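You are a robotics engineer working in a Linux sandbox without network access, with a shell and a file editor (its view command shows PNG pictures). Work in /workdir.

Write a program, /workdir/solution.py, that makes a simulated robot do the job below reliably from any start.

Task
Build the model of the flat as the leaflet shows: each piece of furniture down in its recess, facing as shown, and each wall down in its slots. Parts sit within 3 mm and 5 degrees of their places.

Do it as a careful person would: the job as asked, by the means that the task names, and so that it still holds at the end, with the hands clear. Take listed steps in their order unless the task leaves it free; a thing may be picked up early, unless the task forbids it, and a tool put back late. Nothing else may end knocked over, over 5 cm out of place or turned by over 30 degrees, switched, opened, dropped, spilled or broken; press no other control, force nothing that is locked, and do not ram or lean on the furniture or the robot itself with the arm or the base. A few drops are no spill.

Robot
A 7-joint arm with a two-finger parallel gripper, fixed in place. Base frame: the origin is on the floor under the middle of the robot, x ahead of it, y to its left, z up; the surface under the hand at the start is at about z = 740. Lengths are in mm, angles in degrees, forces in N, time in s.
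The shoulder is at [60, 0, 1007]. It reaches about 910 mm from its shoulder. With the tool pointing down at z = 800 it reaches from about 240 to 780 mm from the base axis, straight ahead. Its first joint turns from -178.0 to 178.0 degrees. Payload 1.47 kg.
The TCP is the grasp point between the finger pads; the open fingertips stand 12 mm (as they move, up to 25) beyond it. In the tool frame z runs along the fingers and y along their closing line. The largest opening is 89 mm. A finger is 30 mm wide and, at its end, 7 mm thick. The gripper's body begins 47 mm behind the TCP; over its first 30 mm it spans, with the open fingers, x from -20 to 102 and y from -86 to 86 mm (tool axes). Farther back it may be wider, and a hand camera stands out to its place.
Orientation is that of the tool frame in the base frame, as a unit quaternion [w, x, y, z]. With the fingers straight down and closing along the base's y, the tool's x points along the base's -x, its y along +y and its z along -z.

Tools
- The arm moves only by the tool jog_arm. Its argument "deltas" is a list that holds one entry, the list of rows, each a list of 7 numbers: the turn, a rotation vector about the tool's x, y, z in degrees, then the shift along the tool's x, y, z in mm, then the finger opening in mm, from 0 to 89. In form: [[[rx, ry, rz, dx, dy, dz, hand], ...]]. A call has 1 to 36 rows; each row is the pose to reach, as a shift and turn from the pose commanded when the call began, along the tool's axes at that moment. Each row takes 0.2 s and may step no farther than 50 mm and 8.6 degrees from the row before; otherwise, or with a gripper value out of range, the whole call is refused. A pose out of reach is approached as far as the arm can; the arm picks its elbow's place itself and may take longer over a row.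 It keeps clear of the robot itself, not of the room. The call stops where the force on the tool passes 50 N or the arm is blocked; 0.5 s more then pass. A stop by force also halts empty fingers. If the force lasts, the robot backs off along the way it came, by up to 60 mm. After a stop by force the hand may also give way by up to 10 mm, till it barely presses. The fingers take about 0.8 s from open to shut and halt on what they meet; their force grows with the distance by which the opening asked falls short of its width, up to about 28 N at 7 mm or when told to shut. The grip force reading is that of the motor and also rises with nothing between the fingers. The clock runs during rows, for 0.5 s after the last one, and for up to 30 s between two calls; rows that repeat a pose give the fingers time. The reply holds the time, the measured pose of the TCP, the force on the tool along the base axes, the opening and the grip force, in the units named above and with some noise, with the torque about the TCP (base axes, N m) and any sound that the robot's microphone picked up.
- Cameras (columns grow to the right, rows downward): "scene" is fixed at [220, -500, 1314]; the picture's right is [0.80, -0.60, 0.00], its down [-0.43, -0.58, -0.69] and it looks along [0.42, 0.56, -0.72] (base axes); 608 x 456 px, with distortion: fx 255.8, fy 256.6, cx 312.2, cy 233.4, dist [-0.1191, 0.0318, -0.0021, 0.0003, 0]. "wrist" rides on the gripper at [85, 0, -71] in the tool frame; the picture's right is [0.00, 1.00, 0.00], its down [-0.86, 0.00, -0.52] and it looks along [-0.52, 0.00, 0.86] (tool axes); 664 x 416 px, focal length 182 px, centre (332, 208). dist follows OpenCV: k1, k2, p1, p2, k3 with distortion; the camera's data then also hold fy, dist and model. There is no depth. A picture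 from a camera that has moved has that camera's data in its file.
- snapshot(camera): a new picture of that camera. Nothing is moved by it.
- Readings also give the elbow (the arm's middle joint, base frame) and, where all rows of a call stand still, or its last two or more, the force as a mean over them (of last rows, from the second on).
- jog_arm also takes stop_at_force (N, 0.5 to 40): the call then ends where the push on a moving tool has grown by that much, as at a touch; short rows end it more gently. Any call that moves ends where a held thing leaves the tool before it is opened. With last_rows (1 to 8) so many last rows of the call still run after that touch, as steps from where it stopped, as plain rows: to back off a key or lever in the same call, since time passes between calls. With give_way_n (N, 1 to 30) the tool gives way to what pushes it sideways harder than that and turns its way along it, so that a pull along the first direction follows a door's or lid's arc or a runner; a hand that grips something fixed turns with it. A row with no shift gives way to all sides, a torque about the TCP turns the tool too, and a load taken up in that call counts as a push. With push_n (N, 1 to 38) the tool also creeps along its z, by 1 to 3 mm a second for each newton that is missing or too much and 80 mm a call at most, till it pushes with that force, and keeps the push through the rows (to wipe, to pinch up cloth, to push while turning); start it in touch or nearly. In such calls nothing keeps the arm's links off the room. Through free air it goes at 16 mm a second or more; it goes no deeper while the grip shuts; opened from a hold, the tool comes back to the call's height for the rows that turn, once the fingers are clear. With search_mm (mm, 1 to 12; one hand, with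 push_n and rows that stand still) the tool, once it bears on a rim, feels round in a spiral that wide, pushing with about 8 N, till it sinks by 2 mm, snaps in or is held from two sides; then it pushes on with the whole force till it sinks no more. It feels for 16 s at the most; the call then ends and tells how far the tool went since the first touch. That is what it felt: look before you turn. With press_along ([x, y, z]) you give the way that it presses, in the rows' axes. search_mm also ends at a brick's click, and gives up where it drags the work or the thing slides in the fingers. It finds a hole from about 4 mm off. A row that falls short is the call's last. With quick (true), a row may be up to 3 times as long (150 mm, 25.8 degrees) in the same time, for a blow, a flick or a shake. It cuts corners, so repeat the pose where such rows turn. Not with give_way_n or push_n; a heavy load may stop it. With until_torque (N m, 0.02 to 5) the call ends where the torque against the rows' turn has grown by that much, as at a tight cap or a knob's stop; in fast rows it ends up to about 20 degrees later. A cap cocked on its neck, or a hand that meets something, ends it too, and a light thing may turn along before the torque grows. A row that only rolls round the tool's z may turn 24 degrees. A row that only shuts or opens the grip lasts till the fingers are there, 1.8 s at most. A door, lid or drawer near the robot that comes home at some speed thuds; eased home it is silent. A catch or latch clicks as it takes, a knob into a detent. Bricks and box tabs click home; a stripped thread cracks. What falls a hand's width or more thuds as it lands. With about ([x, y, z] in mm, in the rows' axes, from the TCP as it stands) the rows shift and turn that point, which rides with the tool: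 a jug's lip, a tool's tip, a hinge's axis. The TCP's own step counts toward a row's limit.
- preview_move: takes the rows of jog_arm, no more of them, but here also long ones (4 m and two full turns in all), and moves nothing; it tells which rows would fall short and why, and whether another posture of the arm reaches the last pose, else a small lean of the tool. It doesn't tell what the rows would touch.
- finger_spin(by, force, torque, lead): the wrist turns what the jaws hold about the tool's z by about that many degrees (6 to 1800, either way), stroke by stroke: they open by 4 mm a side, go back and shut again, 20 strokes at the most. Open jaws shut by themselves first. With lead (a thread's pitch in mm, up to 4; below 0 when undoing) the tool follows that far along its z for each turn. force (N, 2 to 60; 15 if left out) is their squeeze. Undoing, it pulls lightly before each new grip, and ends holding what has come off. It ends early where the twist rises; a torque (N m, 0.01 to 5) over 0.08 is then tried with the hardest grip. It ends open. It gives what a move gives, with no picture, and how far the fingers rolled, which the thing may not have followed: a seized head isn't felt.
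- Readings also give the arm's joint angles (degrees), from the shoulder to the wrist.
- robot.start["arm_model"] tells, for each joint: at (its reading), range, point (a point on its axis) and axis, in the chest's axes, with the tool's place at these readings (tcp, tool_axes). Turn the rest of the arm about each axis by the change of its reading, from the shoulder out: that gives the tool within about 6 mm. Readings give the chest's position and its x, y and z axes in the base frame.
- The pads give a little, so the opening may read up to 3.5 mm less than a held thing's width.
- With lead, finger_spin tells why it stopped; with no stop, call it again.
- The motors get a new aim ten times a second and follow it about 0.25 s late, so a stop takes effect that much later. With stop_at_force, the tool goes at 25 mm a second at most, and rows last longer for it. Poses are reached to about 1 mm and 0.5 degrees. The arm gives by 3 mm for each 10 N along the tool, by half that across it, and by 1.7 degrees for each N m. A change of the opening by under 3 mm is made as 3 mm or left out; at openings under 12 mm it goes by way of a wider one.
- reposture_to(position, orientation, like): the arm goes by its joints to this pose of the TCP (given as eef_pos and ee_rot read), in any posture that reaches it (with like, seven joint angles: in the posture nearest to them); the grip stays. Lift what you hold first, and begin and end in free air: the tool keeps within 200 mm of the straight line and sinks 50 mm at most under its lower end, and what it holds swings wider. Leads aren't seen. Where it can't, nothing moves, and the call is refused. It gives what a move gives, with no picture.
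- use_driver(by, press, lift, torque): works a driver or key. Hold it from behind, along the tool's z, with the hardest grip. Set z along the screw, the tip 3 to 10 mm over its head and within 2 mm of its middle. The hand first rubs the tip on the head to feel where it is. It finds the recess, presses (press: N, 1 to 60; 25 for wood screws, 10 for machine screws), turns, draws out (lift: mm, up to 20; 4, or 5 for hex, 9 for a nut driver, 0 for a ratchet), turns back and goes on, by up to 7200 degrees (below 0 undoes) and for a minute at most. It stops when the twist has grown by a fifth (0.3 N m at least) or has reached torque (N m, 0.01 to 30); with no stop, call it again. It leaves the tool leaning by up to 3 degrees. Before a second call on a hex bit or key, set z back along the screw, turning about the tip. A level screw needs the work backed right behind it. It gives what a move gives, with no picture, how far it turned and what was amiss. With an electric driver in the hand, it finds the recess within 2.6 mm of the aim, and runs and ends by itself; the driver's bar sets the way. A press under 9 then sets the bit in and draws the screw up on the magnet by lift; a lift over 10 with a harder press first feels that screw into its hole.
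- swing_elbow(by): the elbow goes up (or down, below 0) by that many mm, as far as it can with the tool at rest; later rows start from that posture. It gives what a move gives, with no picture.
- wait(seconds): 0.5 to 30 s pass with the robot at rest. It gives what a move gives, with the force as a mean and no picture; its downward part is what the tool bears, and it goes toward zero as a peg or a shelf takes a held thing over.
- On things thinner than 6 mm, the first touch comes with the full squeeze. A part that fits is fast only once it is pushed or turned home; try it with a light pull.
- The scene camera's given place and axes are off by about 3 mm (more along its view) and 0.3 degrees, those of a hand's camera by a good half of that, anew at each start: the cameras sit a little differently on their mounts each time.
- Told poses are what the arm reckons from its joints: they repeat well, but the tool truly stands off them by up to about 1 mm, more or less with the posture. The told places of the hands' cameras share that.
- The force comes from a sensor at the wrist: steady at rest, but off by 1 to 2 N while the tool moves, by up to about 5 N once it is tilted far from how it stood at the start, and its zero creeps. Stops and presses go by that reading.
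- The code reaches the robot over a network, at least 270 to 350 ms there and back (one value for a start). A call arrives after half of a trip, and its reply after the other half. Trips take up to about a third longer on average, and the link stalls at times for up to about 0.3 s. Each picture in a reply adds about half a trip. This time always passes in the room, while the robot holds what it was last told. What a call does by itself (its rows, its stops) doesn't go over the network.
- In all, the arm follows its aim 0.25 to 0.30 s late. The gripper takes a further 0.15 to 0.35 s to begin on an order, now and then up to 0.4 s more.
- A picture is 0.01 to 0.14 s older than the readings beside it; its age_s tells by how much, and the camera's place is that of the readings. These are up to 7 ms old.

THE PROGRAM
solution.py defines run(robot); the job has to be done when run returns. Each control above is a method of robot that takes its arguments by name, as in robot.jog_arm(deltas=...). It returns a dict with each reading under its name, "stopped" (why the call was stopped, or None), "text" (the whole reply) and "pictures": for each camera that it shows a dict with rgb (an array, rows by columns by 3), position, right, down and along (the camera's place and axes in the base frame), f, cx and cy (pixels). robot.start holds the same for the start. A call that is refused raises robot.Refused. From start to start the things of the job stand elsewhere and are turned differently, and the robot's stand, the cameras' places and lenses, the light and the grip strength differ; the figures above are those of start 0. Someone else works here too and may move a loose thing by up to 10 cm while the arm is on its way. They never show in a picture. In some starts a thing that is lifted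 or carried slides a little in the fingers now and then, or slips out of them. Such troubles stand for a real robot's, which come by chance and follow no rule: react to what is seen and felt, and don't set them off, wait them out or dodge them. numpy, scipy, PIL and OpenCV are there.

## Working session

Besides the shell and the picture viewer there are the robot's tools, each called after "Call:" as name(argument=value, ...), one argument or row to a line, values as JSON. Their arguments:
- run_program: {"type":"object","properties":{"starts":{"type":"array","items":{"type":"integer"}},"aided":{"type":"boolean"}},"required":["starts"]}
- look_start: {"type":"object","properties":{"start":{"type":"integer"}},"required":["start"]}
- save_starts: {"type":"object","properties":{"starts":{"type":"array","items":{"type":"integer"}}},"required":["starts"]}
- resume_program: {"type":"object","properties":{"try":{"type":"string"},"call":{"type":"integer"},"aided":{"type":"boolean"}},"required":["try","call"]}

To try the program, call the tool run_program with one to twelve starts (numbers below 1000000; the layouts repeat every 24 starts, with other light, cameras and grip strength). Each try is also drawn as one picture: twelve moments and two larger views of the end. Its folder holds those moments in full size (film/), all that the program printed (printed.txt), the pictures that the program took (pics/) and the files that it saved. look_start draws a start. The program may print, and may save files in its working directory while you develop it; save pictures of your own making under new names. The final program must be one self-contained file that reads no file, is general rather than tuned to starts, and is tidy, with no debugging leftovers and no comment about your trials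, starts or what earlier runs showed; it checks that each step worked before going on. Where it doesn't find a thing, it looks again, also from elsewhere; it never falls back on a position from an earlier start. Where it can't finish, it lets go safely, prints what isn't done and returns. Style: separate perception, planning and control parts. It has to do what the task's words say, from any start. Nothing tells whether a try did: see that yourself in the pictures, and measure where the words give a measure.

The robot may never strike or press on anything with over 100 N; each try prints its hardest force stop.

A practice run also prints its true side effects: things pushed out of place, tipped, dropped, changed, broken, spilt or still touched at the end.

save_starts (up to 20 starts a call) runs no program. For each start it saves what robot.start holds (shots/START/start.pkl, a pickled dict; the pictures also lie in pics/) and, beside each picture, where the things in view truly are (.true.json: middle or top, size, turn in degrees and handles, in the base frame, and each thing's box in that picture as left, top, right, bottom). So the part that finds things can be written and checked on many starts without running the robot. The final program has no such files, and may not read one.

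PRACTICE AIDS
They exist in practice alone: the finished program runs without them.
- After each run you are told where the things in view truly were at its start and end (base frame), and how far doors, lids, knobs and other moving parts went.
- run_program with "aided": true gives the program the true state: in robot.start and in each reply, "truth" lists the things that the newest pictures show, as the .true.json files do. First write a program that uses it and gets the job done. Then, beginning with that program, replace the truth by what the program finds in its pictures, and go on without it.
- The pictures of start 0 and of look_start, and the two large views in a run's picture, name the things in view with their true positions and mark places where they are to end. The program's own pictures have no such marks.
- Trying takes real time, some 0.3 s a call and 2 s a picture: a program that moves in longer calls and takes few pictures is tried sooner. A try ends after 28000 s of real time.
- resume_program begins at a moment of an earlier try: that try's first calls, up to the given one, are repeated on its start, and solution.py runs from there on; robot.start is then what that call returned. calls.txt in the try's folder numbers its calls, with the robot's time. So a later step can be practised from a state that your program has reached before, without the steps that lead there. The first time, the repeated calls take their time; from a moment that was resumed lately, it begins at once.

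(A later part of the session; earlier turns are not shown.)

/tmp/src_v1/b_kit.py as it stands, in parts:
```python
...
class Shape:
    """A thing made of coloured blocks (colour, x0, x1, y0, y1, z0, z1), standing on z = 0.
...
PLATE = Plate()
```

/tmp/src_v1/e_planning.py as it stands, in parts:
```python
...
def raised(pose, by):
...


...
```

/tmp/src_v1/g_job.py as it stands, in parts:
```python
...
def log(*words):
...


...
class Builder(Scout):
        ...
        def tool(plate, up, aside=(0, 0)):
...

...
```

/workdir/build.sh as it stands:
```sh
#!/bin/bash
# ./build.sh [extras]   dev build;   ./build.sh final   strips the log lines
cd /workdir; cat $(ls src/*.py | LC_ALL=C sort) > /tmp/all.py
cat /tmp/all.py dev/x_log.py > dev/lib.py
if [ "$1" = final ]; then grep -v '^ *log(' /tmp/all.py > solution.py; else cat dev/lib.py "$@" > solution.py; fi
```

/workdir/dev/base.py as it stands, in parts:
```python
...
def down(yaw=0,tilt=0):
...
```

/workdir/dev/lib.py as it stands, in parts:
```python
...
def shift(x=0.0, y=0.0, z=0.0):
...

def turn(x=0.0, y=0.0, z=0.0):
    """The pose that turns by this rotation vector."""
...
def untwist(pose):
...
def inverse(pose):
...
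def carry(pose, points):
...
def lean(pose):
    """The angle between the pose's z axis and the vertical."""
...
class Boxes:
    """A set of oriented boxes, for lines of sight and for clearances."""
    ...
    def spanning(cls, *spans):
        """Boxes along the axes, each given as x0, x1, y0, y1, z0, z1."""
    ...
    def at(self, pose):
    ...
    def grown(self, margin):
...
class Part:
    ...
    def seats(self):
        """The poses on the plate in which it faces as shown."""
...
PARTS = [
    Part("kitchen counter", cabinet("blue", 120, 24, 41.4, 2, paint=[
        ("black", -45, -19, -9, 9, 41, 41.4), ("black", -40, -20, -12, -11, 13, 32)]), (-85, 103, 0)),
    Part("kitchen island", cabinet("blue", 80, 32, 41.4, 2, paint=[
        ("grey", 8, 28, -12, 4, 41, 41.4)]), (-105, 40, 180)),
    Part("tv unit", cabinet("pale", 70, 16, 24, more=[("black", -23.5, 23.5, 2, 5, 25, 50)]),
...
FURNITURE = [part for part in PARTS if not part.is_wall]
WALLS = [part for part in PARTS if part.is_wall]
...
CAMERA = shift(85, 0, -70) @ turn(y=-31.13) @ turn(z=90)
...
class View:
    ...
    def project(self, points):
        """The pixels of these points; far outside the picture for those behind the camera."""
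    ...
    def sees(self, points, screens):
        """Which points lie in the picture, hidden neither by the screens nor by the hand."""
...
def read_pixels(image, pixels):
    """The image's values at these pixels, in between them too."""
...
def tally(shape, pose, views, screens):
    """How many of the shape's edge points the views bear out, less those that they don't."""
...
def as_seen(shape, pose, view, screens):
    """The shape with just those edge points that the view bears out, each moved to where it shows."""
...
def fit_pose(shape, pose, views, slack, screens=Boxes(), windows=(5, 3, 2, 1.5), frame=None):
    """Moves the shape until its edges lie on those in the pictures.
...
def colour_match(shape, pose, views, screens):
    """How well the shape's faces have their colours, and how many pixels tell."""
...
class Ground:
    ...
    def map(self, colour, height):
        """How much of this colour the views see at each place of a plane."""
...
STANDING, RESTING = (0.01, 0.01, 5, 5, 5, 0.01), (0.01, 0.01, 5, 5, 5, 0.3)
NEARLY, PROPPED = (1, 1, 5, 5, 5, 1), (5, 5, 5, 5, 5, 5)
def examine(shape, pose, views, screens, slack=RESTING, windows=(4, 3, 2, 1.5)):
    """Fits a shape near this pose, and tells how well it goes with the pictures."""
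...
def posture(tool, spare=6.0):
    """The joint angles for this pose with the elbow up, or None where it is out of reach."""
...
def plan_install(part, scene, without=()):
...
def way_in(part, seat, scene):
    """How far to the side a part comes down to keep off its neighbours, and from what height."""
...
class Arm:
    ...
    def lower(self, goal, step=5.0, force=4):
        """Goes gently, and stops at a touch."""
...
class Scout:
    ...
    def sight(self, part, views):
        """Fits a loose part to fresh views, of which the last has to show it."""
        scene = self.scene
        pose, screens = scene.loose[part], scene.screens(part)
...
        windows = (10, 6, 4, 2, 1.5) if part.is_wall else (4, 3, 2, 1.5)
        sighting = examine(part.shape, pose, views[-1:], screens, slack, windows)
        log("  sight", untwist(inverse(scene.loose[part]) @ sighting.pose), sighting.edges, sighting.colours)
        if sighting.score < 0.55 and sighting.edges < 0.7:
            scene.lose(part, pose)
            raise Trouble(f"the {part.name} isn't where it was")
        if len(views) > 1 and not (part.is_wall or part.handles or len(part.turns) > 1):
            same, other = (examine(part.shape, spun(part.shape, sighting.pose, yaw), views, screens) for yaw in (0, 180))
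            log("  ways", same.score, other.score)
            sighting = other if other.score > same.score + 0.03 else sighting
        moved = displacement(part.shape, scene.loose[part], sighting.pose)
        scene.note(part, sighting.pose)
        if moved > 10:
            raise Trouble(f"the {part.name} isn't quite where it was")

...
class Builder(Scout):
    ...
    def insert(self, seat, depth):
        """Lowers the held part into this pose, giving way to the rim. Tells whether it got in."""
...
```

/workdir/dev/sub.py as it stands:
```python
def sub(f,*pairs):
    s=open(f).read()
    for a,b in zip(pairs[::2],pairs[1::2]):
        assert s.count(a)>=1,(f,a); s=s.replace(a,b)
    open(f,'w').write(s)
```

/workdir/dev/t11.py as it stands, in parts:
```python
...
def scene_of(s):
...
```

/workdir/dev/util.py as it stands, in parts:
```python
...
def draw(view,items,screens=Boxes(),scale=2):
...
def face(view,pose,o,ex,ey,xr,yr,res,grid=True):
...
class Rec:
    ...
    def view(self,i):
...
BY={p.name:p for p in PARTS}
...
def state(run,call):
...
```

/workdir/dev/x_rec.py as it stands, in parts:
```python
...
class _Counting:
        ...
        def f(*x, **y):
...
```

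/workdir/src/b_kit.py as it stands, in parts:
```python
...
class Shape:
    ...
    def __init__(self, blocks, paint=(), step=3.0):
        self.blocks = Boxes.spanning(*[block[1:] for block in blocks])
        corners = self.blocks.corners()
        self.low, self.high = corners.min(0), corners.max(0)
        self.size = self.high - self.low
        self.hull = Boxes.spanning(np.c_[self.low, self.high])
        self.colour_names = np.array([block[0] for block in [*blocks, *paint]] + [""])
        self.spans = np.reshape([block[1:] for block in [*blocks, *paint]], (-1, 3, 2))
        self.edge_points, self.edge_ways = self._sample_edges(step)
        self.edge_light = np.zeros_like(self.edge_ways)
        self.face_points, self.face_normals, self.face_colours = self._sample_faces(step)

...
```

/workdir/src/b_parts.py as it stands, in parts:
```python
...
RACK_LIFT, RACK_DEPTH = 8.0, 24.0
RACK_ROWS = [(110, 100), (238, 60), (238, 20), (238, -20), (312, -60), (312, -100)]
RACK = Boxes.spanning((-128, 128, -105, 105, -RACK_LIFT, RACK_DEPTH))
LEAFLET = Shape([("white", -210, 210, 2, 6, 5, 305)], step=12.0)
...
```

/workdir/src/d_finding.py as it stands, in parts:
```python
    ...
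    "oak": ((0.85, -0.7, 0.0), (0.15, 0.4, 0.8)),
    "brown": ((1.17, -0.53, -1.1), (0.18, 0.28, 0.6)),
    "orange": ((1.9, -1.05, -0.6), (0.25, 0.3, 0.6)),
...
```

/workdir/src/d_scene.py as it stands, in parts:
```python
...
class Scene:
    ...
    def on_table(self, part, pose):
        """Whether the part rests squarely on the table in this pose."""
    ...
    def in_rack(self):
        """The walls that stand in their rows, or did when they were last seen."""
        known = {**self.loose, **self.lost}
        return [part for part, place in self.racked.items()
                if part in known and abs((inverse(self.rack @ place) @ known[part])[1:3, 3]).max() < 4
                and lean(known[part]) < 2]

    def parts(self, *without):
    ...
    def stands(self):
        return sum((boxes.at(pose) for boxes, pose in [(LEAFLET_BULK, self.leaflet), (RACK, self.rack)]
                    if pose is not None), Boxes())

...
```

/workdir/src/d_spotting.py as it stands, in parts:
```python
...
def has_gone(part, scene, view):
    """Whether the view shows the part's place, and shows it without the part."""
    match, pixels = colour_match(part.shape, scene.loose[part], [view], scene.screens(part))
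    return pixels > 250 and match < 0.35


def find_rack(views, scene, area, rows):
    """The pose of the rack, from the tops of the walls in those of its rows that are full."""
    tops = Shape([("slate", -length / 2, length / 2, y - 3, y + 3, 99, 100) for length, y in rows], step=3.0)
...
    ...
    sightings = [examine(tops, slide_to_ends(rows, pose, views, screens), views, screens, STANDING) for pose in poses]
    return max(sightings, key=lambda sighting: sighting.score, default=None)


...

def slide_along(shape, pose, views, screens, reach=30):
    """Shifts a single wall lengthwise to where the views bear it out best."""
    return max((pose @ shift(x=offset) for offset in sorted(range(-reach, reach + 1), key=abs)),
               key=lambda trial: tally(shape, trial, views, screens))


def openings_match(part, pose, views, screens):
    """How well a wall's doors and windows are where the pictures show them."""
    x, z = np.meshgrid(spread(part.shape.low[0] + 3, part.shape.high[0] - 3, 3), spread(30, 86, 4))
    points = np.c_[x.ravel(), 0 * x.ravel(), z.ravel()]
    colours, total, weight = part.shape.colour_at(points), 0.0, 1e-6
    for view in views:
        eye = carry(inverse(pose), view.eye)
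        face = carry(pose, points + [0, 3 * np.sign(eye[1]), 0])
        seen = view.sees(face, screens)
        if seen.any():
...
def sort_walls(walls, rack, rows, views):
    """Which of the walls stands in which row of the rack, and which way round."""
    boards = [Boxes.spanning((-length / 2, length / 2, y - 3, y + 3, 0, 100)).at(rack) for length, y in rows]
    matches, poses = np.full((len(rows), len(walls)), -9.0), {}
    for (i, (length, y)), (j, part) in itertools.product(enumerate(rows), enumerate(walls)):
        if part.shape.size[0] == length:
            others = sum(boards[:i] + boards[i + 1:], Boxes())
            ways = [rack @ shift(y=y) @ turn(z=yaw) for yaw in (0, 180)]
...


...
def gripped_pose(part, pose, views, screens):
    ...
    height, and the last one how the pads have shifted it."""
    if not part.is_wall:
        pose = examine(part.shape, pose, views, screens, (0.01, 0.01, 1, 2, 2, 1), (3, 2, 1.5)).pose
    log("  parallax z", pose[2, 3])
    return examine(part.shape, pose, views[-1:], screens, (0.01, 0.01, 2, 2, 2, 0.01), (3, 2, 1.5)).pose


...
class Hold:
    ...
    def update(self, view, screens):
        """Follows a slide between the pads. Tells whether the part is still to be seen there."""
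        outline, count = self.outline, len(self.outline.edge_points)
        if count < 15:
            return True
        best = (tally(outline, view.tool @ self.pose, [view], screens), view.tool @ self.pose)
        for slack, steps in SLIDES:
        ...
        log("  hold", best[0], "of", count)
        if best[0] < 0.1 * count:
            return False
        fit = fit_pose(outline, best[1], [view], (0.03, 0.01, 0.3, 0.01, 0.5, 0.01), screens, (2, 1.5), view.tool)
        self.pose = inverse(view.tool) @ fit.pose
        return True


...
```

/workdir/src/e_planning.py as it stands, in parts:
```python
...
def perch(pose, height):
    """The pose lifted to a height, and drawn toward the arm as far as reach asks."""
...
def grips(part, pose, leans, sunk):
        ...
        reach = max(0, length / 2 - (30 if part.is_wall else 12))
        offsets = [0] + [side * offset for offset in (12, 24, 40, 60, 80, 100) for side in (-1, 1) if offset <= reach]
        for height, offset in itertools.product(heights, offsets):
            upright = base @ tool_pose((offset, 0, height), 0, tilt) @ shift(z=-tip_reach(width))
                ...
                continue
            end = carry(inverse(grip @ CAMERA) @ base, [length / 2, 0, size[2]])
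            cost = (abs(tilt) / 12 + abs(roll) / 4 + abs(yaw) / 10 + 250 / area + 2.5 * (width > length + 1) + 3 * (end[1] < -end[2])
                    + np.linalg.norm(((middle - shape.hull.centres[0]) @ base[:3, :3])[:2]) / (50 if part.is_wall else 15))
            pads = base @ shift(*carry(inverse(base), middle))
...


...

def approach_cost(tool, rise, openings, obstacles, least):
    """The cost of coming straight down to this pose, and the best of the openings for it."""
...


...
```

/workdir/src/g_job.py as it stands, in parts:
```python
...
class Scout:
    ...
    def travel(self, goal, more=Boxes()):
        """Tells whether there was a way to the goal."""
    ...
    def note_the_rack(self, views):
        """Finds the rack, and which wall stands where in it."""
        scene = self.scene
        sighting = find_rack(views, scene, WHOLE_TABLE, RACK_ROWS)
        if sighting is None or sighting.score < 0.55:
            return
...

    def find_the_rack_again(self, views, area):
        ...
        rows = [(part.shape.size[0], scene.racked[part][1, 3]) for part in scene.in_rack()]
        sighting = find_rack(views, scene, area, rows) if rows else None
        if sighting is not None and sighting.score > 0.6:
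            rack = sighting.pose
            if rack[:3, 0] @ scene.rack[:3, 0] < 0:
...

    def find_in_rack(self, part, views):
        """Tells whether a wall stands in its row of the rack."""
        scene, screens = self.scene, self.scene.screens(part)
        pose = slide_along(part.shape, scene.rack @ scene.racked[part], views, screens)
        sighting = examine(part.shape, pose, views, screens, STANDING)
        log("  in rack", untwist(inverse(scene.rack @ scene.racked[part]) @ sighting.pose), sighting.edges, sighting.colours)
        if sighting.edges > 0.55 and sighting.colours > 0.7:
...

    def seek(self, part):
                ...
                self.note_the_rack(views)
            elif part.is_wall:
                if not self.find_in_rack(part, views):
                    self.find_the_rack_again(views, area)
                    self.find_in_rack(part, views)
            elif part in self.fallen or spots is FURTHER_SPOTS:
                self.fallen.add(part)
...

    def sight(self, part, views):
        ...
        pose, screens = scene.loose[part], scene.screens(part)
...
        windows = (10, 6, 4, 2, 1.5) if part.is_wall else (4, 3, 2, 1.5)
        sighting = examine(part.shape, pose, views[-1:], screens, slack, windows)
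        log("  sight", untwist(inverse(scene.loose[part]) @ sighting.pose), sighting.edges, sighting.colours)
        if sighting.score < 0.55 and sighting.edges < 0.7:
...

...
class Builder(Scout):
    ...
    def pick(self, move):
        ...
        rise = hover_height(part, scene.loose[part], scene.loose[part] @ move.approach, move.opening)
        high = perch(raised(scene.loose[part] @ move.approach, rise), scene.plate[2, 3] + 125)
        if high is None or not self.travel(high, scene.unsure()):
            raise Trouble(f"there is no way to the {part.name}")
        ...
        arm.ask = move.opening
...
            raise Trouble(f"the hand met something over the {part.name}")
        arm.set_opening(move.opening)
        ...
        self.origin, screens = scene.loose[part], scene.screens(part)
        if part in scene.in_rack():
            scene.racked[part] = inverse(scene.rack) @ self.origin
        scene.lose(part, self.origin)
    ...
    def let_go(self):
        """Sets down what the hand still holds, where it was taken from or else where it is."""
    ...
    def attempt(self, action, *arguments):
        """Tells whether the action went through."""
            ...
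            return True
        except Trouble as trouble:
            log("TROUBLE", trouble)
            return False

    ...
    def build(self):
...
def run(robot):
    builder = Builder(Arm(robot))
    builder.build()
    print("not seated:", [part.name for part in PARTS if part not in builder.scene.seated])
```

View /tmp/a.png

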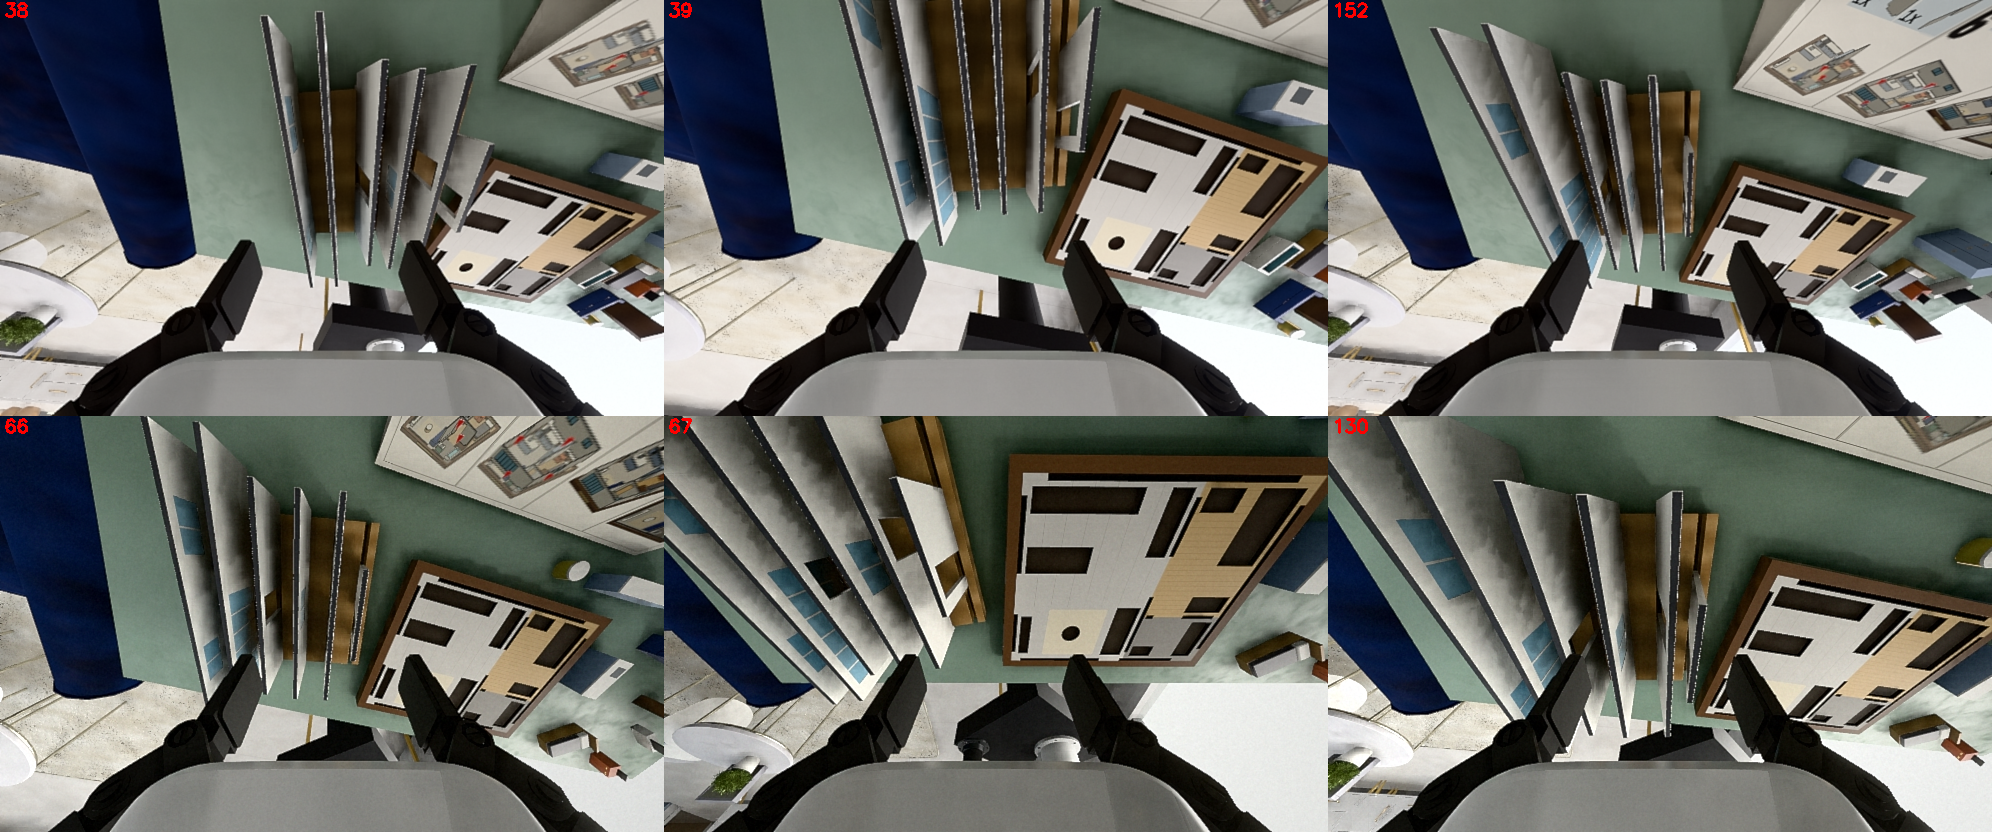

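```bash
cd /workdir; cat > dev/t36.py <<'E'
import sys; sys.path.insert(0,'/workdir/dev')
from util import *
for run in sys.argv[1:]:
    R=Rec(run); T=R.d.get('truth',{}); rows=[]
    for name,i,pose,upd,S in R.d['holds']:
        p=BY[name]
        if not p.is_wall: continue
        v=R.view(i); S=Boxes(*S)
        if upd is None: out=as_seen(p.shape,v.tool@pose,v,S); p0=pose; continue
        a=fit_pose(out,v.tool@p0,[v],(0.3,0.01,0.3,0.05,0.5,8),S,(3,2,1.5),v.tool)
        b=fit_pose(out,v.tool@p0,[v],(0.3,5,0.3,3,0.5,8),S,(3,2,1.5),v.tool)
        da,db=[untwist(inverse(v.tool)@f.pose@inverse(p0)) for f in (a,b)]
        t=T.get(i); tr=((np.array(t['centre'])-carry(v.tool@p0,[0,0,50]))@v.tool[:3,:3])[[0,2]].round(1).tolist()+[t['foot_top_z'][1]-t['foot_top_z'][0]] if t else None
        rows.append((name[:5],i,round(inverse(p0)[0,3]),da[5],db[1],db[3],db[5],a.share,b.share,tr))
    A=np.array([r[3:7] for r in rows]); print(run,len(rows),'median abs',np.median(abs(A),0),'90%',np.percentile(abs(A),90,axis=0))
    for r in rows:
        if abs(r[3])>1.0 or abs(r[4])>1 or (r[-1] and (1.3<abs(r[-1][1])<30 or r[-1][2]>102 and abs(r[-1][1])<30)): print('  ',*[round(x,2) if isinstance(x,float) else x for x in r])
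E
python3 dev/t36.py 023_start9 023_start17 021_start9 021_start1 021_start7 021_start17
```

```text
023_start9 46 median abs [0.08 0.11 0.02 0.17] 90% [0.22 0.61 0.16 0.41]
   long  109 24 1.7 0.24 -0.39 -0.28 0.93 1.0 [1.2, 1.8, 107.0]
   short 116 0 0.22 1.07 0.09 0.81 0.98 0.98 [0.5, -0.4, 100.0]
   short 151 0 0.27 1.08 0.11 0.85 0.98 0.98 [0.7, -0.2, 100.0]
023_start17 44 median abs [0.07 0.07 0.   0.16] 90% [0.22 0.72 0.07 0.57]
   short 64 0 0.03 1.14 0.19 0.45 0.93 0.97 [-1.0, -0.1, 100.0]
   side  106 0 3.48 -1.56 -0.0 1.82 0.98 0.98 [-0.8, 5.6, 101.0]
021_start9 6 median abs [0.46 0.4  0.15 0.56] 90% [1.37 0.64 0.19 1.77]
   side  283 -24 2.0 -0.28 0.14 2.19 0.91 0.91 None
021_start1 12 median abs [0.09 0.21 0.15 0.2 ] 90% [0.29 0.38 0.3  0.7 ]
021_start7 12 median abs [0.06 0.12 0.03 0.14] 90% [0.26 0.27 0.06 0.24]
021_start17 6 median abs [0.11 0.18 0.06 0.26] 90% [11.19  2.97  0.79  5.41]
   entra 313 24 11.01 -3.25 0.26 4.86 1.0 0.98 None
   entra 314 24 11.38 -2.69 1.33 5.96 1.0 0.88 None
```

```bash
cd /workdir; cat > /tmp/e.py <<'E'
import sys; sys.path.insert(0,'dev')
from sub import sub
f='src/g_job.py'
sub(f,'''        scene, screens = self.scene, self.scene.screens(part)
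        pose = slide_along(part.shape, scene.rack @ scene.racked[part], views, screens)
        sighting = examine(part.shape, pose, views, screens, STANDING)
''','''        scene = self.scene
        sighting = examine_row(part.shape, scene.rack @ scene.racked[part], views, scene.screens(part))
''',
'''        slack = STANDING if part in scene.in_rack() else RESTING if scene.on_table(part, pose) else NEARLY
        windows = (10, 6, 4, 2, 1.5) if part.is_wall else (4, 3, 2, 1.5)
        sighting = examine(part.shape, pose, views[-1:], screens, slack, windows)
''','''        if part.is_wall:
            sighting = examine(part.shape, pose, views, screens, STANDING, (10, 6, 4, 2, 1.5))
        else:
            sighting = examine(part.shape, pose, views[-1:], screens, RESTING if scene.on_table(part, pose) else NEARLY)
''',
'''        high = perch(raised(scene.loose[part] @ move.approach, rise), scene.plate[2, 3] + 125)
''','''        high = first_look(move, scene.loose[part], rise, scene.plate[2, 3] + 125)
''',
'''        if not arm.lower(raised(scene.loose[part] @ move.approach, rise)):
''','''        hover = raised(scene.loose[part] @ move.approach, rise)
        if not (self.travel(hover) if part.is_wall else arm.lower(hover)):
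''',
'''        if part in scene.in_rack():
            scene.racked''','''        if part in scene.in_rack() and lean(self.origin) < 1:
            scene.racked''',
'''        sighting = find_rack(views, scene, area, rows) if rows else None
        if sighting is not None and sighting.score > 0.6:
''','''        if not rows or examine_rack(scene.rack, rows, views, scene).score > 0.6:
            return
        sighting = find_rack(views, scene, area, rows)
        if sighting is not None and sighting.score > 0.7:
''')
sub('src/d_scene.py',''' @ known[part])[1:3, 3]).max() < 4
                and lean(known[part]) < 2]''',''' @ known[part])[1:3, 3]).max() < 4]''')
sub('src/e_planning.py','''        offsets = [0] + [side * offset for offset in (12, 24, 40, 60, 80, 100) for side in (-1, 1) if offset <= reach]
''','''        balance = carry(inverse(base), shape.weight_point)[0] if part.is_wall else 0
        offsets = [balance] + [side * offset for offset in (12, 24, 40, 60, 80, 100) for side in (-1, 1) if offset <= reach]
''',
'''            end = carry(inverse(grip @ CAMERA) @ base, [length / 2, 0, size[2]])
''','',
''' + 2.5 * (width > length + 1) + 3 * (end[1] < -end[2])
                    + np.linalg.norm(((middle - shape.hull.centres[0]) @ base[:3, :3])[:2]) / (50 if part.is_wall else 15))''',''' + 2.5 * (width > length + 1)
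                    + np.linalg.norm(((middle - shape.weight_point) @ base[:3, :3])[:2]) / 15)''',
'''def approach_cost(''','''def first_look(move, pose, rise, height):
    """Where the hand looks at a part from before it comes down. A wall's end has to show."""
    tool = raised(pose @ move.approach, rise)
    if move.part.is_wall:
        along = pose[:3, 0] * np.sign(pose[:3, 0] @ tool[:3, 0])
        end = carry(pose, [0, 0, 100]) + along * move.part.shape.high[0]
        tool = shift(*along * max(0, (end - carry(tool, CAMERA[:3, 3])) @ along + 10)) @ raised(tool, 15)
    return perch(tool, height)


def approach_cost(''')
sub('src/b_kit.py','''        self.colour_names =''','''        self.weight_point = np.average(self.blocks.centres, axis=0, weights=self.blocks.halves.prod(1))
        self.colour_names =''')
f='src/d_spotting.py'
sub(f,'''def find_rack(views, scene, area, rows):
    """The pose of the rack, from the tops of the walls in those of its rows that are full."""
''','''def examine_rack(pose, rows, views, scene):
    """How well the rack's own block is seen in this pose, with walls in these of its rows."""
    screens = scene.parts(*scene.in_rack()) + PLATE.hull.at(scene.plate) + boards(rows).grown([6, 6, 0]).at(pose)
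    return examine(RACK, pose, views, screens, STANDING)


def boards(rows):
    return Boxes.spanning(*[(-length / 2, length / 2, y - 3, y + 3, 0, 100) for length, y in rows])


def find_rack(views, scene, area, rows):
    """The pose of the rack, from the tops of the walls in those of its rows that are full."""
''',
'''    return max(sightings, key=lambda sighting: sighting.score, default=None)
''','''    log("  rack", [(round(s.score, 2), round(examine_rack(s.pose, rows, views, scene).score, 2)) for s in sightings])
    return max(sightings, key=lambda seen: seen.score + examine_rack(seen.pose, rows, views, scene).score, default=None)
''',
'''def slide_along(shape, pose, views, screens, reach=30):
    """Shifts a single wall lengthwise to where the views bear it out best."""
    return max((pose @ shift(x=offset) for offset in sorted(range(-reach, reach + 1), key=abs)),
               key=lambda trial: tally(shape, trial, views, screens))
''','''def slide_along(shape, pose, views, screens, reach=30):
    """Shifts a single wall lengthwise to where the views bear it out best."""
    return max((pose @ shift(x=offset) for offset in sorted(range(-reach, reach + 1), key=abs)),
               key=lambda trial: tally(shape, trial, views, screens))


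def examine_row(shape, place, views, screens):
    """A sighting of a wall in its row of the rack, where it may lean and may have shifted."""
    sightings = []
    for angle in (0, 3, -3, 6, -6):
        pose = place @ shift(z=RACK_DEPTH / 2) @ turn(x=angle) @ shift(z=-RACK_DEPTH / 2)
        pose = examine(shape, pose, views, screens, (0.01, 0.01, 1, 0.01, 1, 0.01)).pose
        sightings.append(examine(shape, slide_along(shape, pose, views, screens), views, screens, STANDING))
    return max(sightings, key=lambda sighting: sighting.score)
''',
'''    boards = [Boxes.spanning((-length / 2, length / 2, y - 3, y + 3, 0, 100)).at(rack) for length, y in rows]
''','',
"sum(boards[:i] + boards[i + 1:], Boxes())","boards(rows[:i] + rows[i + 1:]).at(rack)",
'''    if not part.is_wall:
        pose = examine(part.shape, pose, views, screens, (0.01, 0.01, 1, 2, 2, 1), (3, 2, 1.5)).pose
    log("  parallax z", pose[2, 3])
''','''    if part.is_wall:
        return examine(part.shape, pose, views[-1:], screens, (0.01, 0.01, 2, 0.01, 2, 0.01), (3, 2, 1.5)).pose
    pose = examine(part.shape, pose, views, screens, (0.01, 0.01, 1, 2, 2, 1), (3, 2, 1.5)).pose
''',
'''        """Follows a slide between the pads. Tells whether the part is still to be seen there."""
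        outline, count = self.outline, len(self.outline.edge_points)
        if count < 15:
            return True
        best =''','''        """Follows a slide between the pads. Tells whether the part's pose in them is still known."""
        if len(self.outline.edge_points) < 15:
            return True
        pose = self._unmoved(view, screens) if self.part.is_wall else self._followed(view, screens)
        if pose is not None:
            fit = fit_pose(self.outline, pose, [view], (0.03, 0.01, 0.3, 0.01, 0.5, 0.01), screens, (2, 1.5), view.tool)
            self.pose = inverse(view.tool) @ fit.pose
        return pose is not None

    def _unmoved(self, view, screens):
        """A wall is seen edge on: a slide shows, but not which way it went."""
        pose = view.tool @ self.pose
        fit = fit_pose(self.outline, pose, [view], (0.3, 0.01, 0.3, 0.05, 0.5, 8), screens, (3, 2, 1.5), view.tool)
        drop = (fit.pose - pose)[:3, 3] @ view.tool[:3, 2]
        log("  wall hold", drop, fit.share)
        return pose if abs(drop) < 0.8 and fit.share > 0.7 else None

    def _followed(self, view, screens):
        outline, count = self.outline, len(self.outline.edge_points)
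        best =''',
'''        if best[0] < 0.1 * count:
            return False
        fit = fit_pose(outline, best[1], [view], (0.03, 0.01, 0.3, 0.01, 0.5, 0.01), screens, (2, 1.5), view.tool)
        self.pose = inverse(view.tool) @ fit.pose
        return True
''','''        return best[1] if best[0] > 0.1 * count else None
''')
sub('src/b_parts.py',"RACK = Boxes.spanning((-128, 128, -105, 105, -RACK_LIFT, RACK_DEPTH))",'RACK = Shape([("oak", -128, 128, -109, 109, -RACK_LIFT, RACK_DEPTH)], step=6.0)')
sub('src/d_scene.py',"(RACK, self.rack)","(RACK.blocks, self.rack)")
E
python3 /tmp/e.py; ./build.sh dev/x_rec.py; cat > /tmp/a.py <<'E'
import sys; sys.path.insert(0,'/workdir/dev')
from util import *
ims=[]
for run,name,vs in [('023_start9','entrance wall',[38,39]),('023_start9','short inner wall',[151,152]),('023_start17','short inner wall',[65,66]),('023_start17','long inner wall',[131,132]),('023_start17','entrance wall',[38,39])]:
    R=Rec(run); sc,d=state(run,R.d['states'][0][0]); p=BY[name]; V=[R.view(i) for i in vs]
    t=time.time(); s=examine_row(p.shape,sc.rack@sc.racked[p],V,sc.screens(p))
    print(run,name,untwist(inverse(sc.rack@sc.racked[p])@s.pose),s.edges,s.colours,round(time.time()-t,1))
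    for dy in (0,40,-40):
        s=examine_rack(sc.rack@shift(y=dy),RACK_ROWS,V,sc); print('   rack',dy,untwist(inverse(sc.rack)@s.pose),round(s.edges,2),round(s.colours,2))
    ims.append(face(V[0],sc.rack,[0,0,24],[1,0,0],[0,1,0],(-150,150),(-130,130),0.6))
R=Rec('021_start17'); sc,d=state('021_start17',R.d['states'][1][0])
for s in R.d['states'][1:8]: print(s[0],s[1],end=';')
p=BY['wardrobe']; v=R.view(39); print(colour_match(p.shape,sc.loose[p],[v],sc.screens(p)), examine(p.shape,sc.loose[p],[v],sc.screens(p)).edges)
cv2.imwrite('/tmp/a.png',np.vstack([np.hstack(ims[:3]),cv2.resize(draw(v,[(p.shape,sc.loose[p])],scale=2),(1500,940))[200:800]]))
E
python3 /tmp/a.py
```

```text
023_start9 entrance wall [6.   0.   0.08 7.   0.13 0.07] 0.7195767195767195 0.904222144726795 2.7
   rack 0 [ 0.    0.    0.44 -1.91 -0.41  0.  ] 0.28 0.23
   rack 40 [-0.   -0.   -0.46 -1.77 40.81  0.  ] 0.34 0.22
   rack -40 [ -0.    -0.    -0.65  -0.91 -40.72   0.  ] 0.38 0.22
023_start9 short inner wall [-3.   -0.    0.14  1.43 -0.81  0.02] 0.4837758112094395 0.30365923297568376 2.1
   rack 0 [-0.   -0.   -0.01 -1.51  2.44 -0.  ] 0.34 0.49
   rack 40 [ 0.    0.    1.28 -0.5  42.69 -0.  ] 0.14 0.37
   rack -40 [  0.     0.     0.05   0.8  -42.59   0.  ] 0.27 0.25
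023_start17 short inner wall [ -6.    -0.03   0.58 -18.1   -1.84   0.07] 0.41887905604719766 0.2629890193344638 2.0
   rack 0 [-0.    0.   -0.01  0.07  3.12 -0.  ] 0.34 0.45
   rack 40 [ 0.   -0.   -0.67 -0.97 40.13 -0.  ] 0.14 0.35
   rack -40 [  0.    -0.    -0.25  -0.91 -42.46   0.  ] 0.51 0.27
023_start17 long inner wall [ 6.   -0.   -0.03  0.13  0.03  0.07] 0.8970976253298153 0.8966727729304227 2.6
   rack 0 [ 0.   -0.   -1.06 -1.04 -2.79  0.  ] 0.38 0.37
   rack 40 [ 0.   -0.   -0.15  0.32 39.94  0.  ] 0.2 0.32
   rack -40 [  0.    -0.    -1.25  -1.32 -41.53   0.  ] 0.45 0.31
023_start17 entrance wall [ 0.   -0.    0.17  3.84 -0.46 -0.  ] 0.7953367875647669 0.8865259393045756 2.5
   rack 0 [ 0.   -0.   -1.2   0.38 -0.94  0.  ] 0.35 0.29
   rack 40 [ 0.   -0.   -0.75  1.08 40.12  0.  ] 0.37 0.29
   rack -40 [ -0.     0.     1.97   0.6  -38.57  -0.  ] 0.45 0.25
70 kitchen island;92 tv unit;115 coffee table;137 sofa;144 sofa;156 sofa;168 sofa;(np.float64(0.34960290258831944), np.float64(6079.283456802181)) 0.7763157894736842
```

View /tmp/a.png

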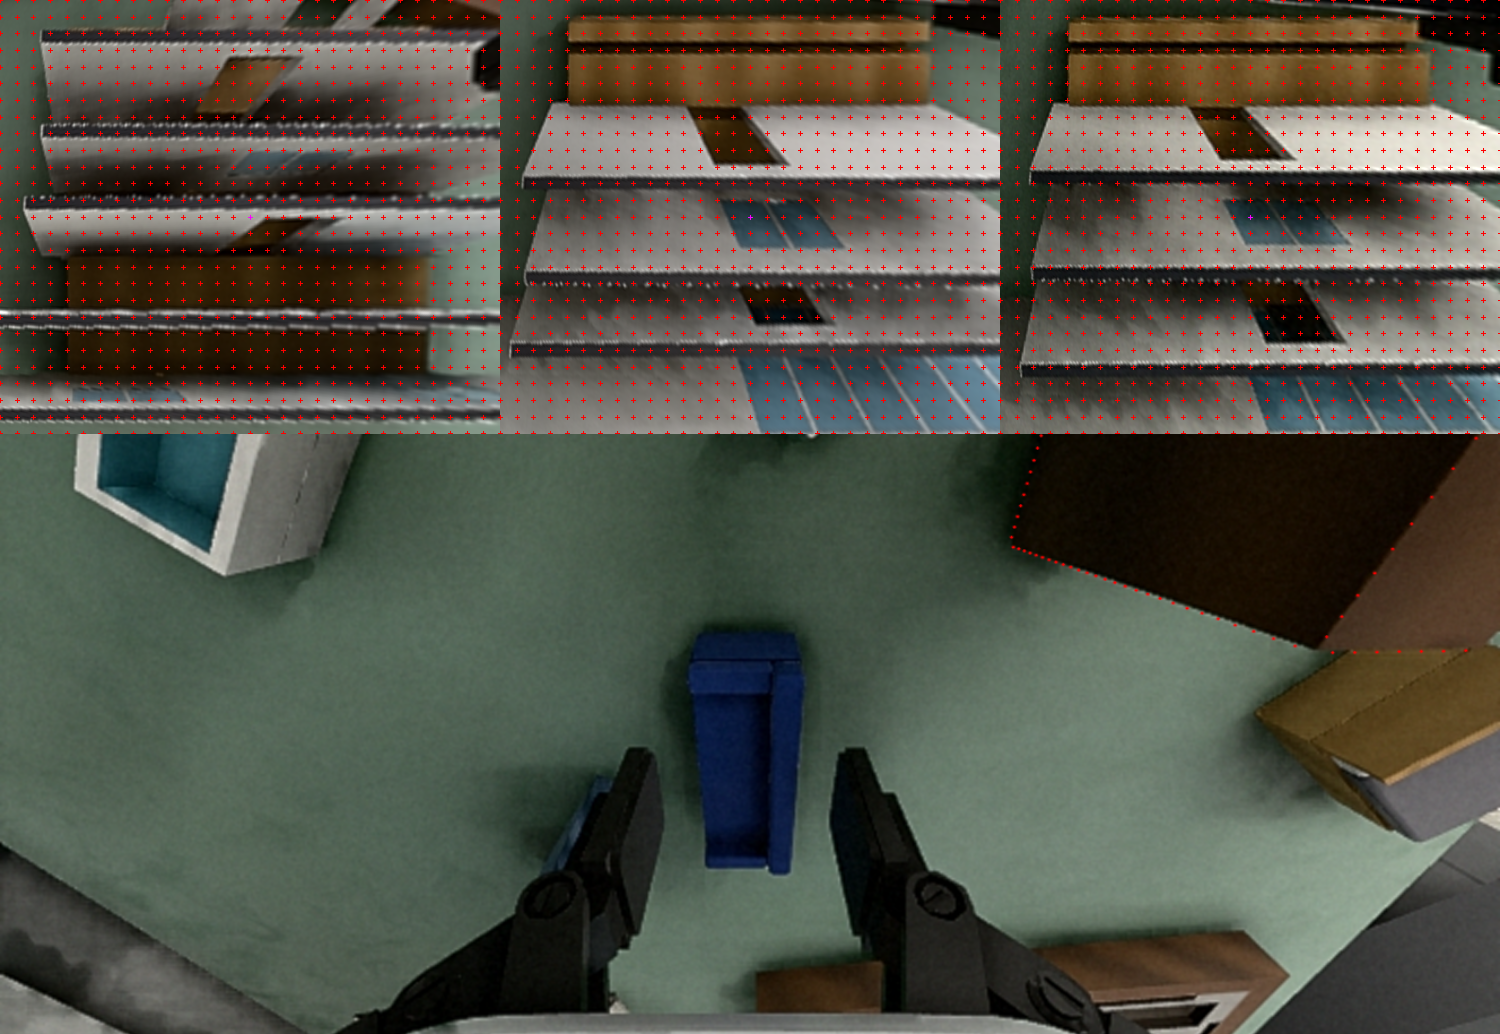

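```bash
cd /workdir; cat > /tmp/e.py <<'E'
import sys; sys.path.insert(0,'dev')
from sub import sub
sub('src/b_parts.py','Shape([("oak", -128, 128, -109, 109, -RACK_LIFT, RACK_DEPTH)], step=6.0)','Shape([("walnut", -108, 108, -120, 120, -RACK_LIFT, RACK_DEPTH)], step=6.0)')
sub('src/d_finding.py','''    "brown":''','''    "walnut": ((1.2, -1.1, -1.5), (0.3, 0.5, 1.3)),
    "brown":''')
sub('src/d_spotting.py','''    match, pixels = colour_match(part.shape, scene.loose[part], [view], scene.screens(part))
    return pixels > 250 and match < 0.35
''','''    pose, screens = scene.loose[part], scene.screens(part)
    match, pixels = colour_match(part.shape, pose, [view], screens)
    return pixels > 250 and match < 0.35 and examine(part.shape, pose, [view], screens, windows=(3, 1.5)).edges < 0.6
''')
E
python3 /tmp/e.py; ./build.sh dev/x_rec.py; cat > /tmp/a.py <<'E'
import sys; sys.path.insert(0,'/workdir/dev')
from util import *
for run,name,vs in [('023_start9','entrance wall',[38,39]),('023_start9','short inner wall',[152,153]),('023_start17','short inner wall',[66,67]),('023_start17','long inner wall',[131,132]),('023_start17','entrance wall',[38,39])]:
    R=Rec(run); sc,d=state(run,R.d['states'][0][0]); p=BY[name]; V=[R.view(i) for i in vs]
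    t=time.time(); s=examine_row(p.shape,sc.rack@sc.racked[p],V,sc.screens(p))
    print(run,name,untwist(inverse(sc.rack@sc.racked[p])@s.pose),round(s.edges,2),round(s.colours,2))
    for dy in (0,40,-40):
        s=examine_rack(sc.rack@shift(y=dy),RACK_ROWS,V,sc); print('   rack',dy,round(s.edges,2),round(s.colours,2),end='')
    P=carry(sc.rack,RACK.face_points[RACK.face_normals[:,2]>.5]); v=V[0]; P=P[v.sees(P,boards(RACK_ROWS).grown([6,6,0]).at(sc.rack))]
    print('  ',np.percentile(read_pixels(v.tones,v.project(P)),[15,50,85],axis=0).T.ravel())
E
python3 /tmp/a.py
```

```text
023_start9 entrance wall [6.   0.   0.07 7.02 0.12 0.07] 0.72 0.9
   rack 0 0.88 0.86   rack 40 0.31 0.87   rack -40 0.65 0.79   [ 0.36  0.94  1.02 -0.96 -0.6   0.39 -2.96 -2.59 -1.6 ]
023_start9 short inner wall [-3.    0.   -0.11  1.42 -0.58  0.02] 0.8 0.96
   rack 0 0.47 0.91   rack 40 0.28 0.61   rack -40 0.32 0.63   [ 0.89  1.01  1.07 -1.2  -0.97 -0.59 -2.48 -1.48 -0.49]
023_start17 short inner wall [-6.    0.   -0.08  0.19 -1.81  0.07] 0.76 0.95
   rack 0 0.62 0.88   rack 40 0.32 0.69   rack -40 0.28 0.65   [ 0.91  1.01  1.09 -1.21 -0.9  -0.46 -2.49 -1.91 -0.38]
023_start17 long inner wall [ 6.   -0.   -0.03  0.13  0.03  0.07] 0.9 0.9
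   rack 0 0.73 0.9   rack 40 0.38 0.74   rack -40 0.61 0.84   [ 0.9   1.02  1.08 -1.06 -0.77 -0.39 -2.47 -2.18 -1.4 ]
023_start17 entrance wall [ 0.   -0.    0.16  3.86 -0.46 -0.  ] 0.79 0.88
   rack 0 0.75 0.91   rack 40 0.31 0.91   rack -40 0.54 0.84   [ 0.92  0.98  1.06 -0.81 -0.63 -0.43 -2.61 -2.46 -2.28]
```

```bash
cd /workdir; cat > /tmp/e.py <<'E'
import sys; sys.path.insert(0,'dev')
from sub import sub
sub('src/d_finding.py','((1.2, -1.1, -1.5), (0.3, 0.5, 1.3))','((1.0, -0.8, -1.6), (0.18, 0.45, 1.2))')
f='src/g_job.py'
sub(f,'''        if not rows or examine_rack(scene.rack, rows, views, scene).score > 0.6:
            return
        sighting = find_rack(views, scene, area, rows)
        if sighting is not None and sighting.score > 0.7:
''','''        sighting = find_rack(views, scene, area, rows) if rows else None
        if sighting is None or sighting.score < 0.6:
            return
        there, here = (examine_rack(pose, rows, views, scene).score for pose in (sighting.pose, scene.rack))
        if there > here + 0.1:
''',
'''        except Trouble as trouble:
            log("TROUBLE", trouble)
''','''        except (Trouble, self.arm.robot.Refused, ValueError) as trouble:
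            log("TROUBLE", trouble if isinstance(trouble, Trouble) else __import__("traceback").format_exc())
''',
'''    builder.build()
    print("not seated:", [part.name for part in PARTS if part not in builder.scene.seated])
''','''    builder.attempt(builder.build)
    builder.let_go()
    left = [part.name for part in PARTS if builder.scene is None or part not in builder.scene.seated]
    print("Not in place: " + ", ".join(left) if left else "The flat is built.")
''')
E
python3 /tmp/e.py; ./build.sh dev/x_rec.py; cat dev/t11.py
```

```text
from util import *
PL=json.load(open('dev/plates.json'))
def scene_of(s):
    x,y,yaw=PL[str(s)]; P=shift(x+1,y+1,767.3)@turn(z=yaw); sc=Scene(P,P); T=truth0(s)
    T['balcony wall']=between(T['entrance wall'],T['back wall'],.5)
    sc.loose={p:T[p.name] for p in PARTS}; sc.leaflet=sc.plate@shift(-40,265,-27.3)
    return sc
def play(sc,p,out,verbose=False):
    for k in range(6):
        m=plan_next(p,sc,turns_left(p.shape,sc.loose[p])==0)
        if m is None: out.append(p.name+':NONE'); del sc.loose[p]; return
        tool=sc.loose[m.part]@m.approach
        if m.seat is None or m.cost>4 or verbose: out.append(f"{m.part.name[-12:]} {'aside' if m.seat is None else ''} c{m.cost:.1f} t{180-lean(tool):.0f}>{180-lean(m.goal@m.grip):.0f} sk{m.skew:.0f} w{m.width:.0f}/{m.opening:.0f}")
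        if m.seat is not None: del sc.loose[p]; sc.seated[p]=m.seat; return
        sc.loose[m.part]=m.goal
if __name__=='__main__':
  for s in map(int,sys.argv[1:]):
    sc=scene_of(s); out=[]; t0=time.time()
    for p in PARTS: play(sc,p,out)
    print(s,round(time.time()-t0),' | '.join(out),flush=True)
```

```bash
cd /workdir; cat > dev/t37.py <<'E'
from t11 import *
for s in map(int,sys.argv[1:]):
    sc=scene_of(s); out=[]
    for p in FURNITURE: del sc.loose[p]; sc.seated[p]=p.seats()[0]
    for p in WALLS:
        m=plan_install(p,sc)
        if m is None: out.append('NONE'); del sc.loose[p]; continue
        tool=sc.loose[p]@m.approach; side,h=way_in(p,m.seat,sc)
        fl=first_look(m,sc.loose[p],40,892); along=sc.loose[p][:3,0]*np.sign(sc.loose[p][:3,0]@tool[:3,0])
        e=(carry(sc.loose[p],[0,0,100])+along*p.shape.high[0]-carry(fl,CAMERA[:3,3]))
        out.append(f"{m.grip[0,3]-p.shape.weight_point[0]:.0f}/t{180-lean(tool):.0f}/d{m.grip[2,3]:.0f}/e{e@along:.0f}"+('' if posture(raised(m.goal@m.grip,12+h),2) is not None else '!!'))
        del sc.loose[p]; sc.seated[p]=m.seat
    print(s,' '.join(out),flush=True)
E
python3 dev/t37.py $(seq 0 23)
```

```text
0 0/t0/d105/e-10 -32/t0/d105/e-10 -24/t0/d105/e-10 0/t0/d105/e-10 0/t0/d105/e24 -24/t0/d95/e40
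1 0/t0/d105/e-10 -32/t0/d105/e-10 -24/t0/d105/e-10 -18/t10/d104/e17 -31/t20/d103/e45 -108/t20/d93/e57
2 0/t0/d105/e-10 -32/t0/d105/e-54 24/t0/d105/e-10 0/t0/d105/e-10 0/t0/d105/e-10 -24/t0/d95/e6
3 -0/t0/d105/e-10 -32/t0/d105/e-10 24/t0/d105/e-10 0/t0/d105/e-10 0/t0/d105/e-10 24/t0/d95/e-10
4 0/t0/d105/e-10 -32/t0/d105/e-54 -24/t0/d105/e-10 -4/t10/d104/e6 -15/t10/d94/e-10 -32/t20/d93/e-10
5 -0/t0/d105/e-10 -32/t0/d105/e-10 24/t0/d105/e-10 0/t0/d105/e-10 0/t0/d105/e-10 -24/t0/d95/e8
6 0/t0/d105/e-10 -32/t0/d105/e-10 -24/t0/d105/e-10 0/t0/d105/e5 -4/t10/d104/e20 -28/t10/d94/e49
7 0/t0/d105/e-10 -32/t0/d105/e-10 24/t0/d105/e-10 0/t0/d105/e-10 0/t0/d105/e25 -24/t0/d95/e41
8 -0/t0/d105/e-10 -32/t0/d105/e-10 -24/t0/d105/e-10 0/t0/d105/e-10 0/t0/d105/e-10 20/t10/d94/e16
9 -0/t0/d105/e-10 -32/t0/d105/e-10 24/t0/d105/e-10 0/t0/d105/e-10 0/t0/d105/e29 -24/t0/d95/e48
10 0/t0/d105/e-10 -32/t0/d105/e-10 24/t0/d105/e-10 0/t0/d105/e-10 0/t0/d105/e9 -24/t0/d95/e27
11 -0/t0/d105/e-10 -32/t0/d105/e-10 24/t0/d105/e-10 0/t0/d105/e-10 0/t0/d95/e18 -28/t10/d94/e31
12 0/t0/d105/e-10 -32/t0/d105/e-10 24/t0/d105/e-10 0/t0/d105/e-10 0/t0/d105/e-10 -24/t0/d95/e-10
13 0/t0/d105/e-10 -32/t0/d105/e-10 24/t0/d105/e-10 0/t0/d105/e-10 0/t0/d105/e7 24/t0/d95/e23
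14 0/t0/d105/e-10 -32/t0/d105/e-10 24/t0/d105/e-10 0/t0/d105/e-10 0/t0/d105/e-10 -24/t0/d95/e-10
15 0/t0/d105/e-10 -32/t0/d105/e-10 -24/t0/d105/e-10 -4/t10/d104/e7 -4/t10/d104/e41 -28/t10/d94/e74
16 0/t0/d105/e-10 -32/t0/d105/e-10 24/t0/d105/e-10 0/t0/d105/e-10 0/t0/d105/e-10 -24/t0/d95/e-10
17 0/t0/d105/e-10 -32/t0/d105/e-10 24/t0/d105/e-10 0/t0/d105/e-10 0/t0/d105/e8 -24/t0/d95/e8
18 0/t0/d105/e-10 -32/t0/d105/e-54 24/t0/d105/e-10 0/t0/d105/e-10 -4/t10/d104/e2 -32/t20/d93/e13
19 -0/t0/d105/e-10 -32/t0/d105/e-10 24/t0/d105/e-10 0/t0/d105/e-10 0/t0/d105/e-10 -24/t0/d95/e33
20 0/t0/d105/e-10 -32/t0/d105/e-10 24/t0/d105/e-10 0/t0/d105/e-10 0/t0/d105/e-10 -24/t0/d95/e-10
21 0/t0/d105/e-10 -32/t0/d105/e-10 24/t0/d105/e-10 0/t0/d105/e9 0/t0/d105/e47 -24/t0/d95/e64
22 0/t0/d105/e-10 -32/t0/d105/e-10 -24/t0/d105/e-10 0/t0/d105/e-10 0/t0/d105/e-10 -24/t0/d95/e59
23 0/t0/d105/e-10 -32/t0/d105/e-10 -24/t0/d105/e-10 0/t0/d105/e-10 0/t0/d105/e-10 -24/t0/d95/e-10
```

```bash
cd /workdir; cat > /tmp/e.py <<'E'
import sys; sys.path.insert(0,'dev')
from sub import sub
sub('src/e_planning.py','''        along = pose[:3, 0] * np.sign(pose[:3, 0] @ tool[:3, 0])
        end = carry(pose, [0, 0, 100]) + along * move.part.shape.high[0]
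        tool = shift(*along * max(0, (end - carry(tool, CAMERA[:3, 3])) @ along + 10)) @ raised(tool, 15)
    return''','''        tool, end = raised(tool, max(15, height - tool[2, 3])), move.part.shape.high[0]
        along = pose[:3, 0] * np.sign(pose[:3, 0] @ tool[:3, 0])
        camera = (carry(tool, CAMERA[:3, 3]) - pose[:3, 3]) @ along
        places = [shift(*along * way) @ tool for way in (max(0, end + 10 - camera), 30 - end - camera)]
        tool = next((place for place in places if posture(place) is not None), tool)
    return''')
E
python3 /tmp/e.py; ./build.sh dev/x_rec.py; python3 dev/t37.py 1 15 21
```

```text
1 0/t0/d105/e-10 -32/t0/d105/e-10 -24/t0/d105/e-10 -18/t10/d104/e208 -31/t20/d103/e282 -108/t20/d93/e282
15 0/t0/d105/e-10 -32/t0/d105/e-10 -24/t0/d105/e-10 -4/t10/d104/e208 -4/t10/d104/e282 -28/t10/d94/e282
21 0/t0/d105/e-10 -32/t0/d105/e-10 24/t0/d105/e-10 0/t0/d105/e208 0/t0/d105/e282 -24/t0/d95/e282
```

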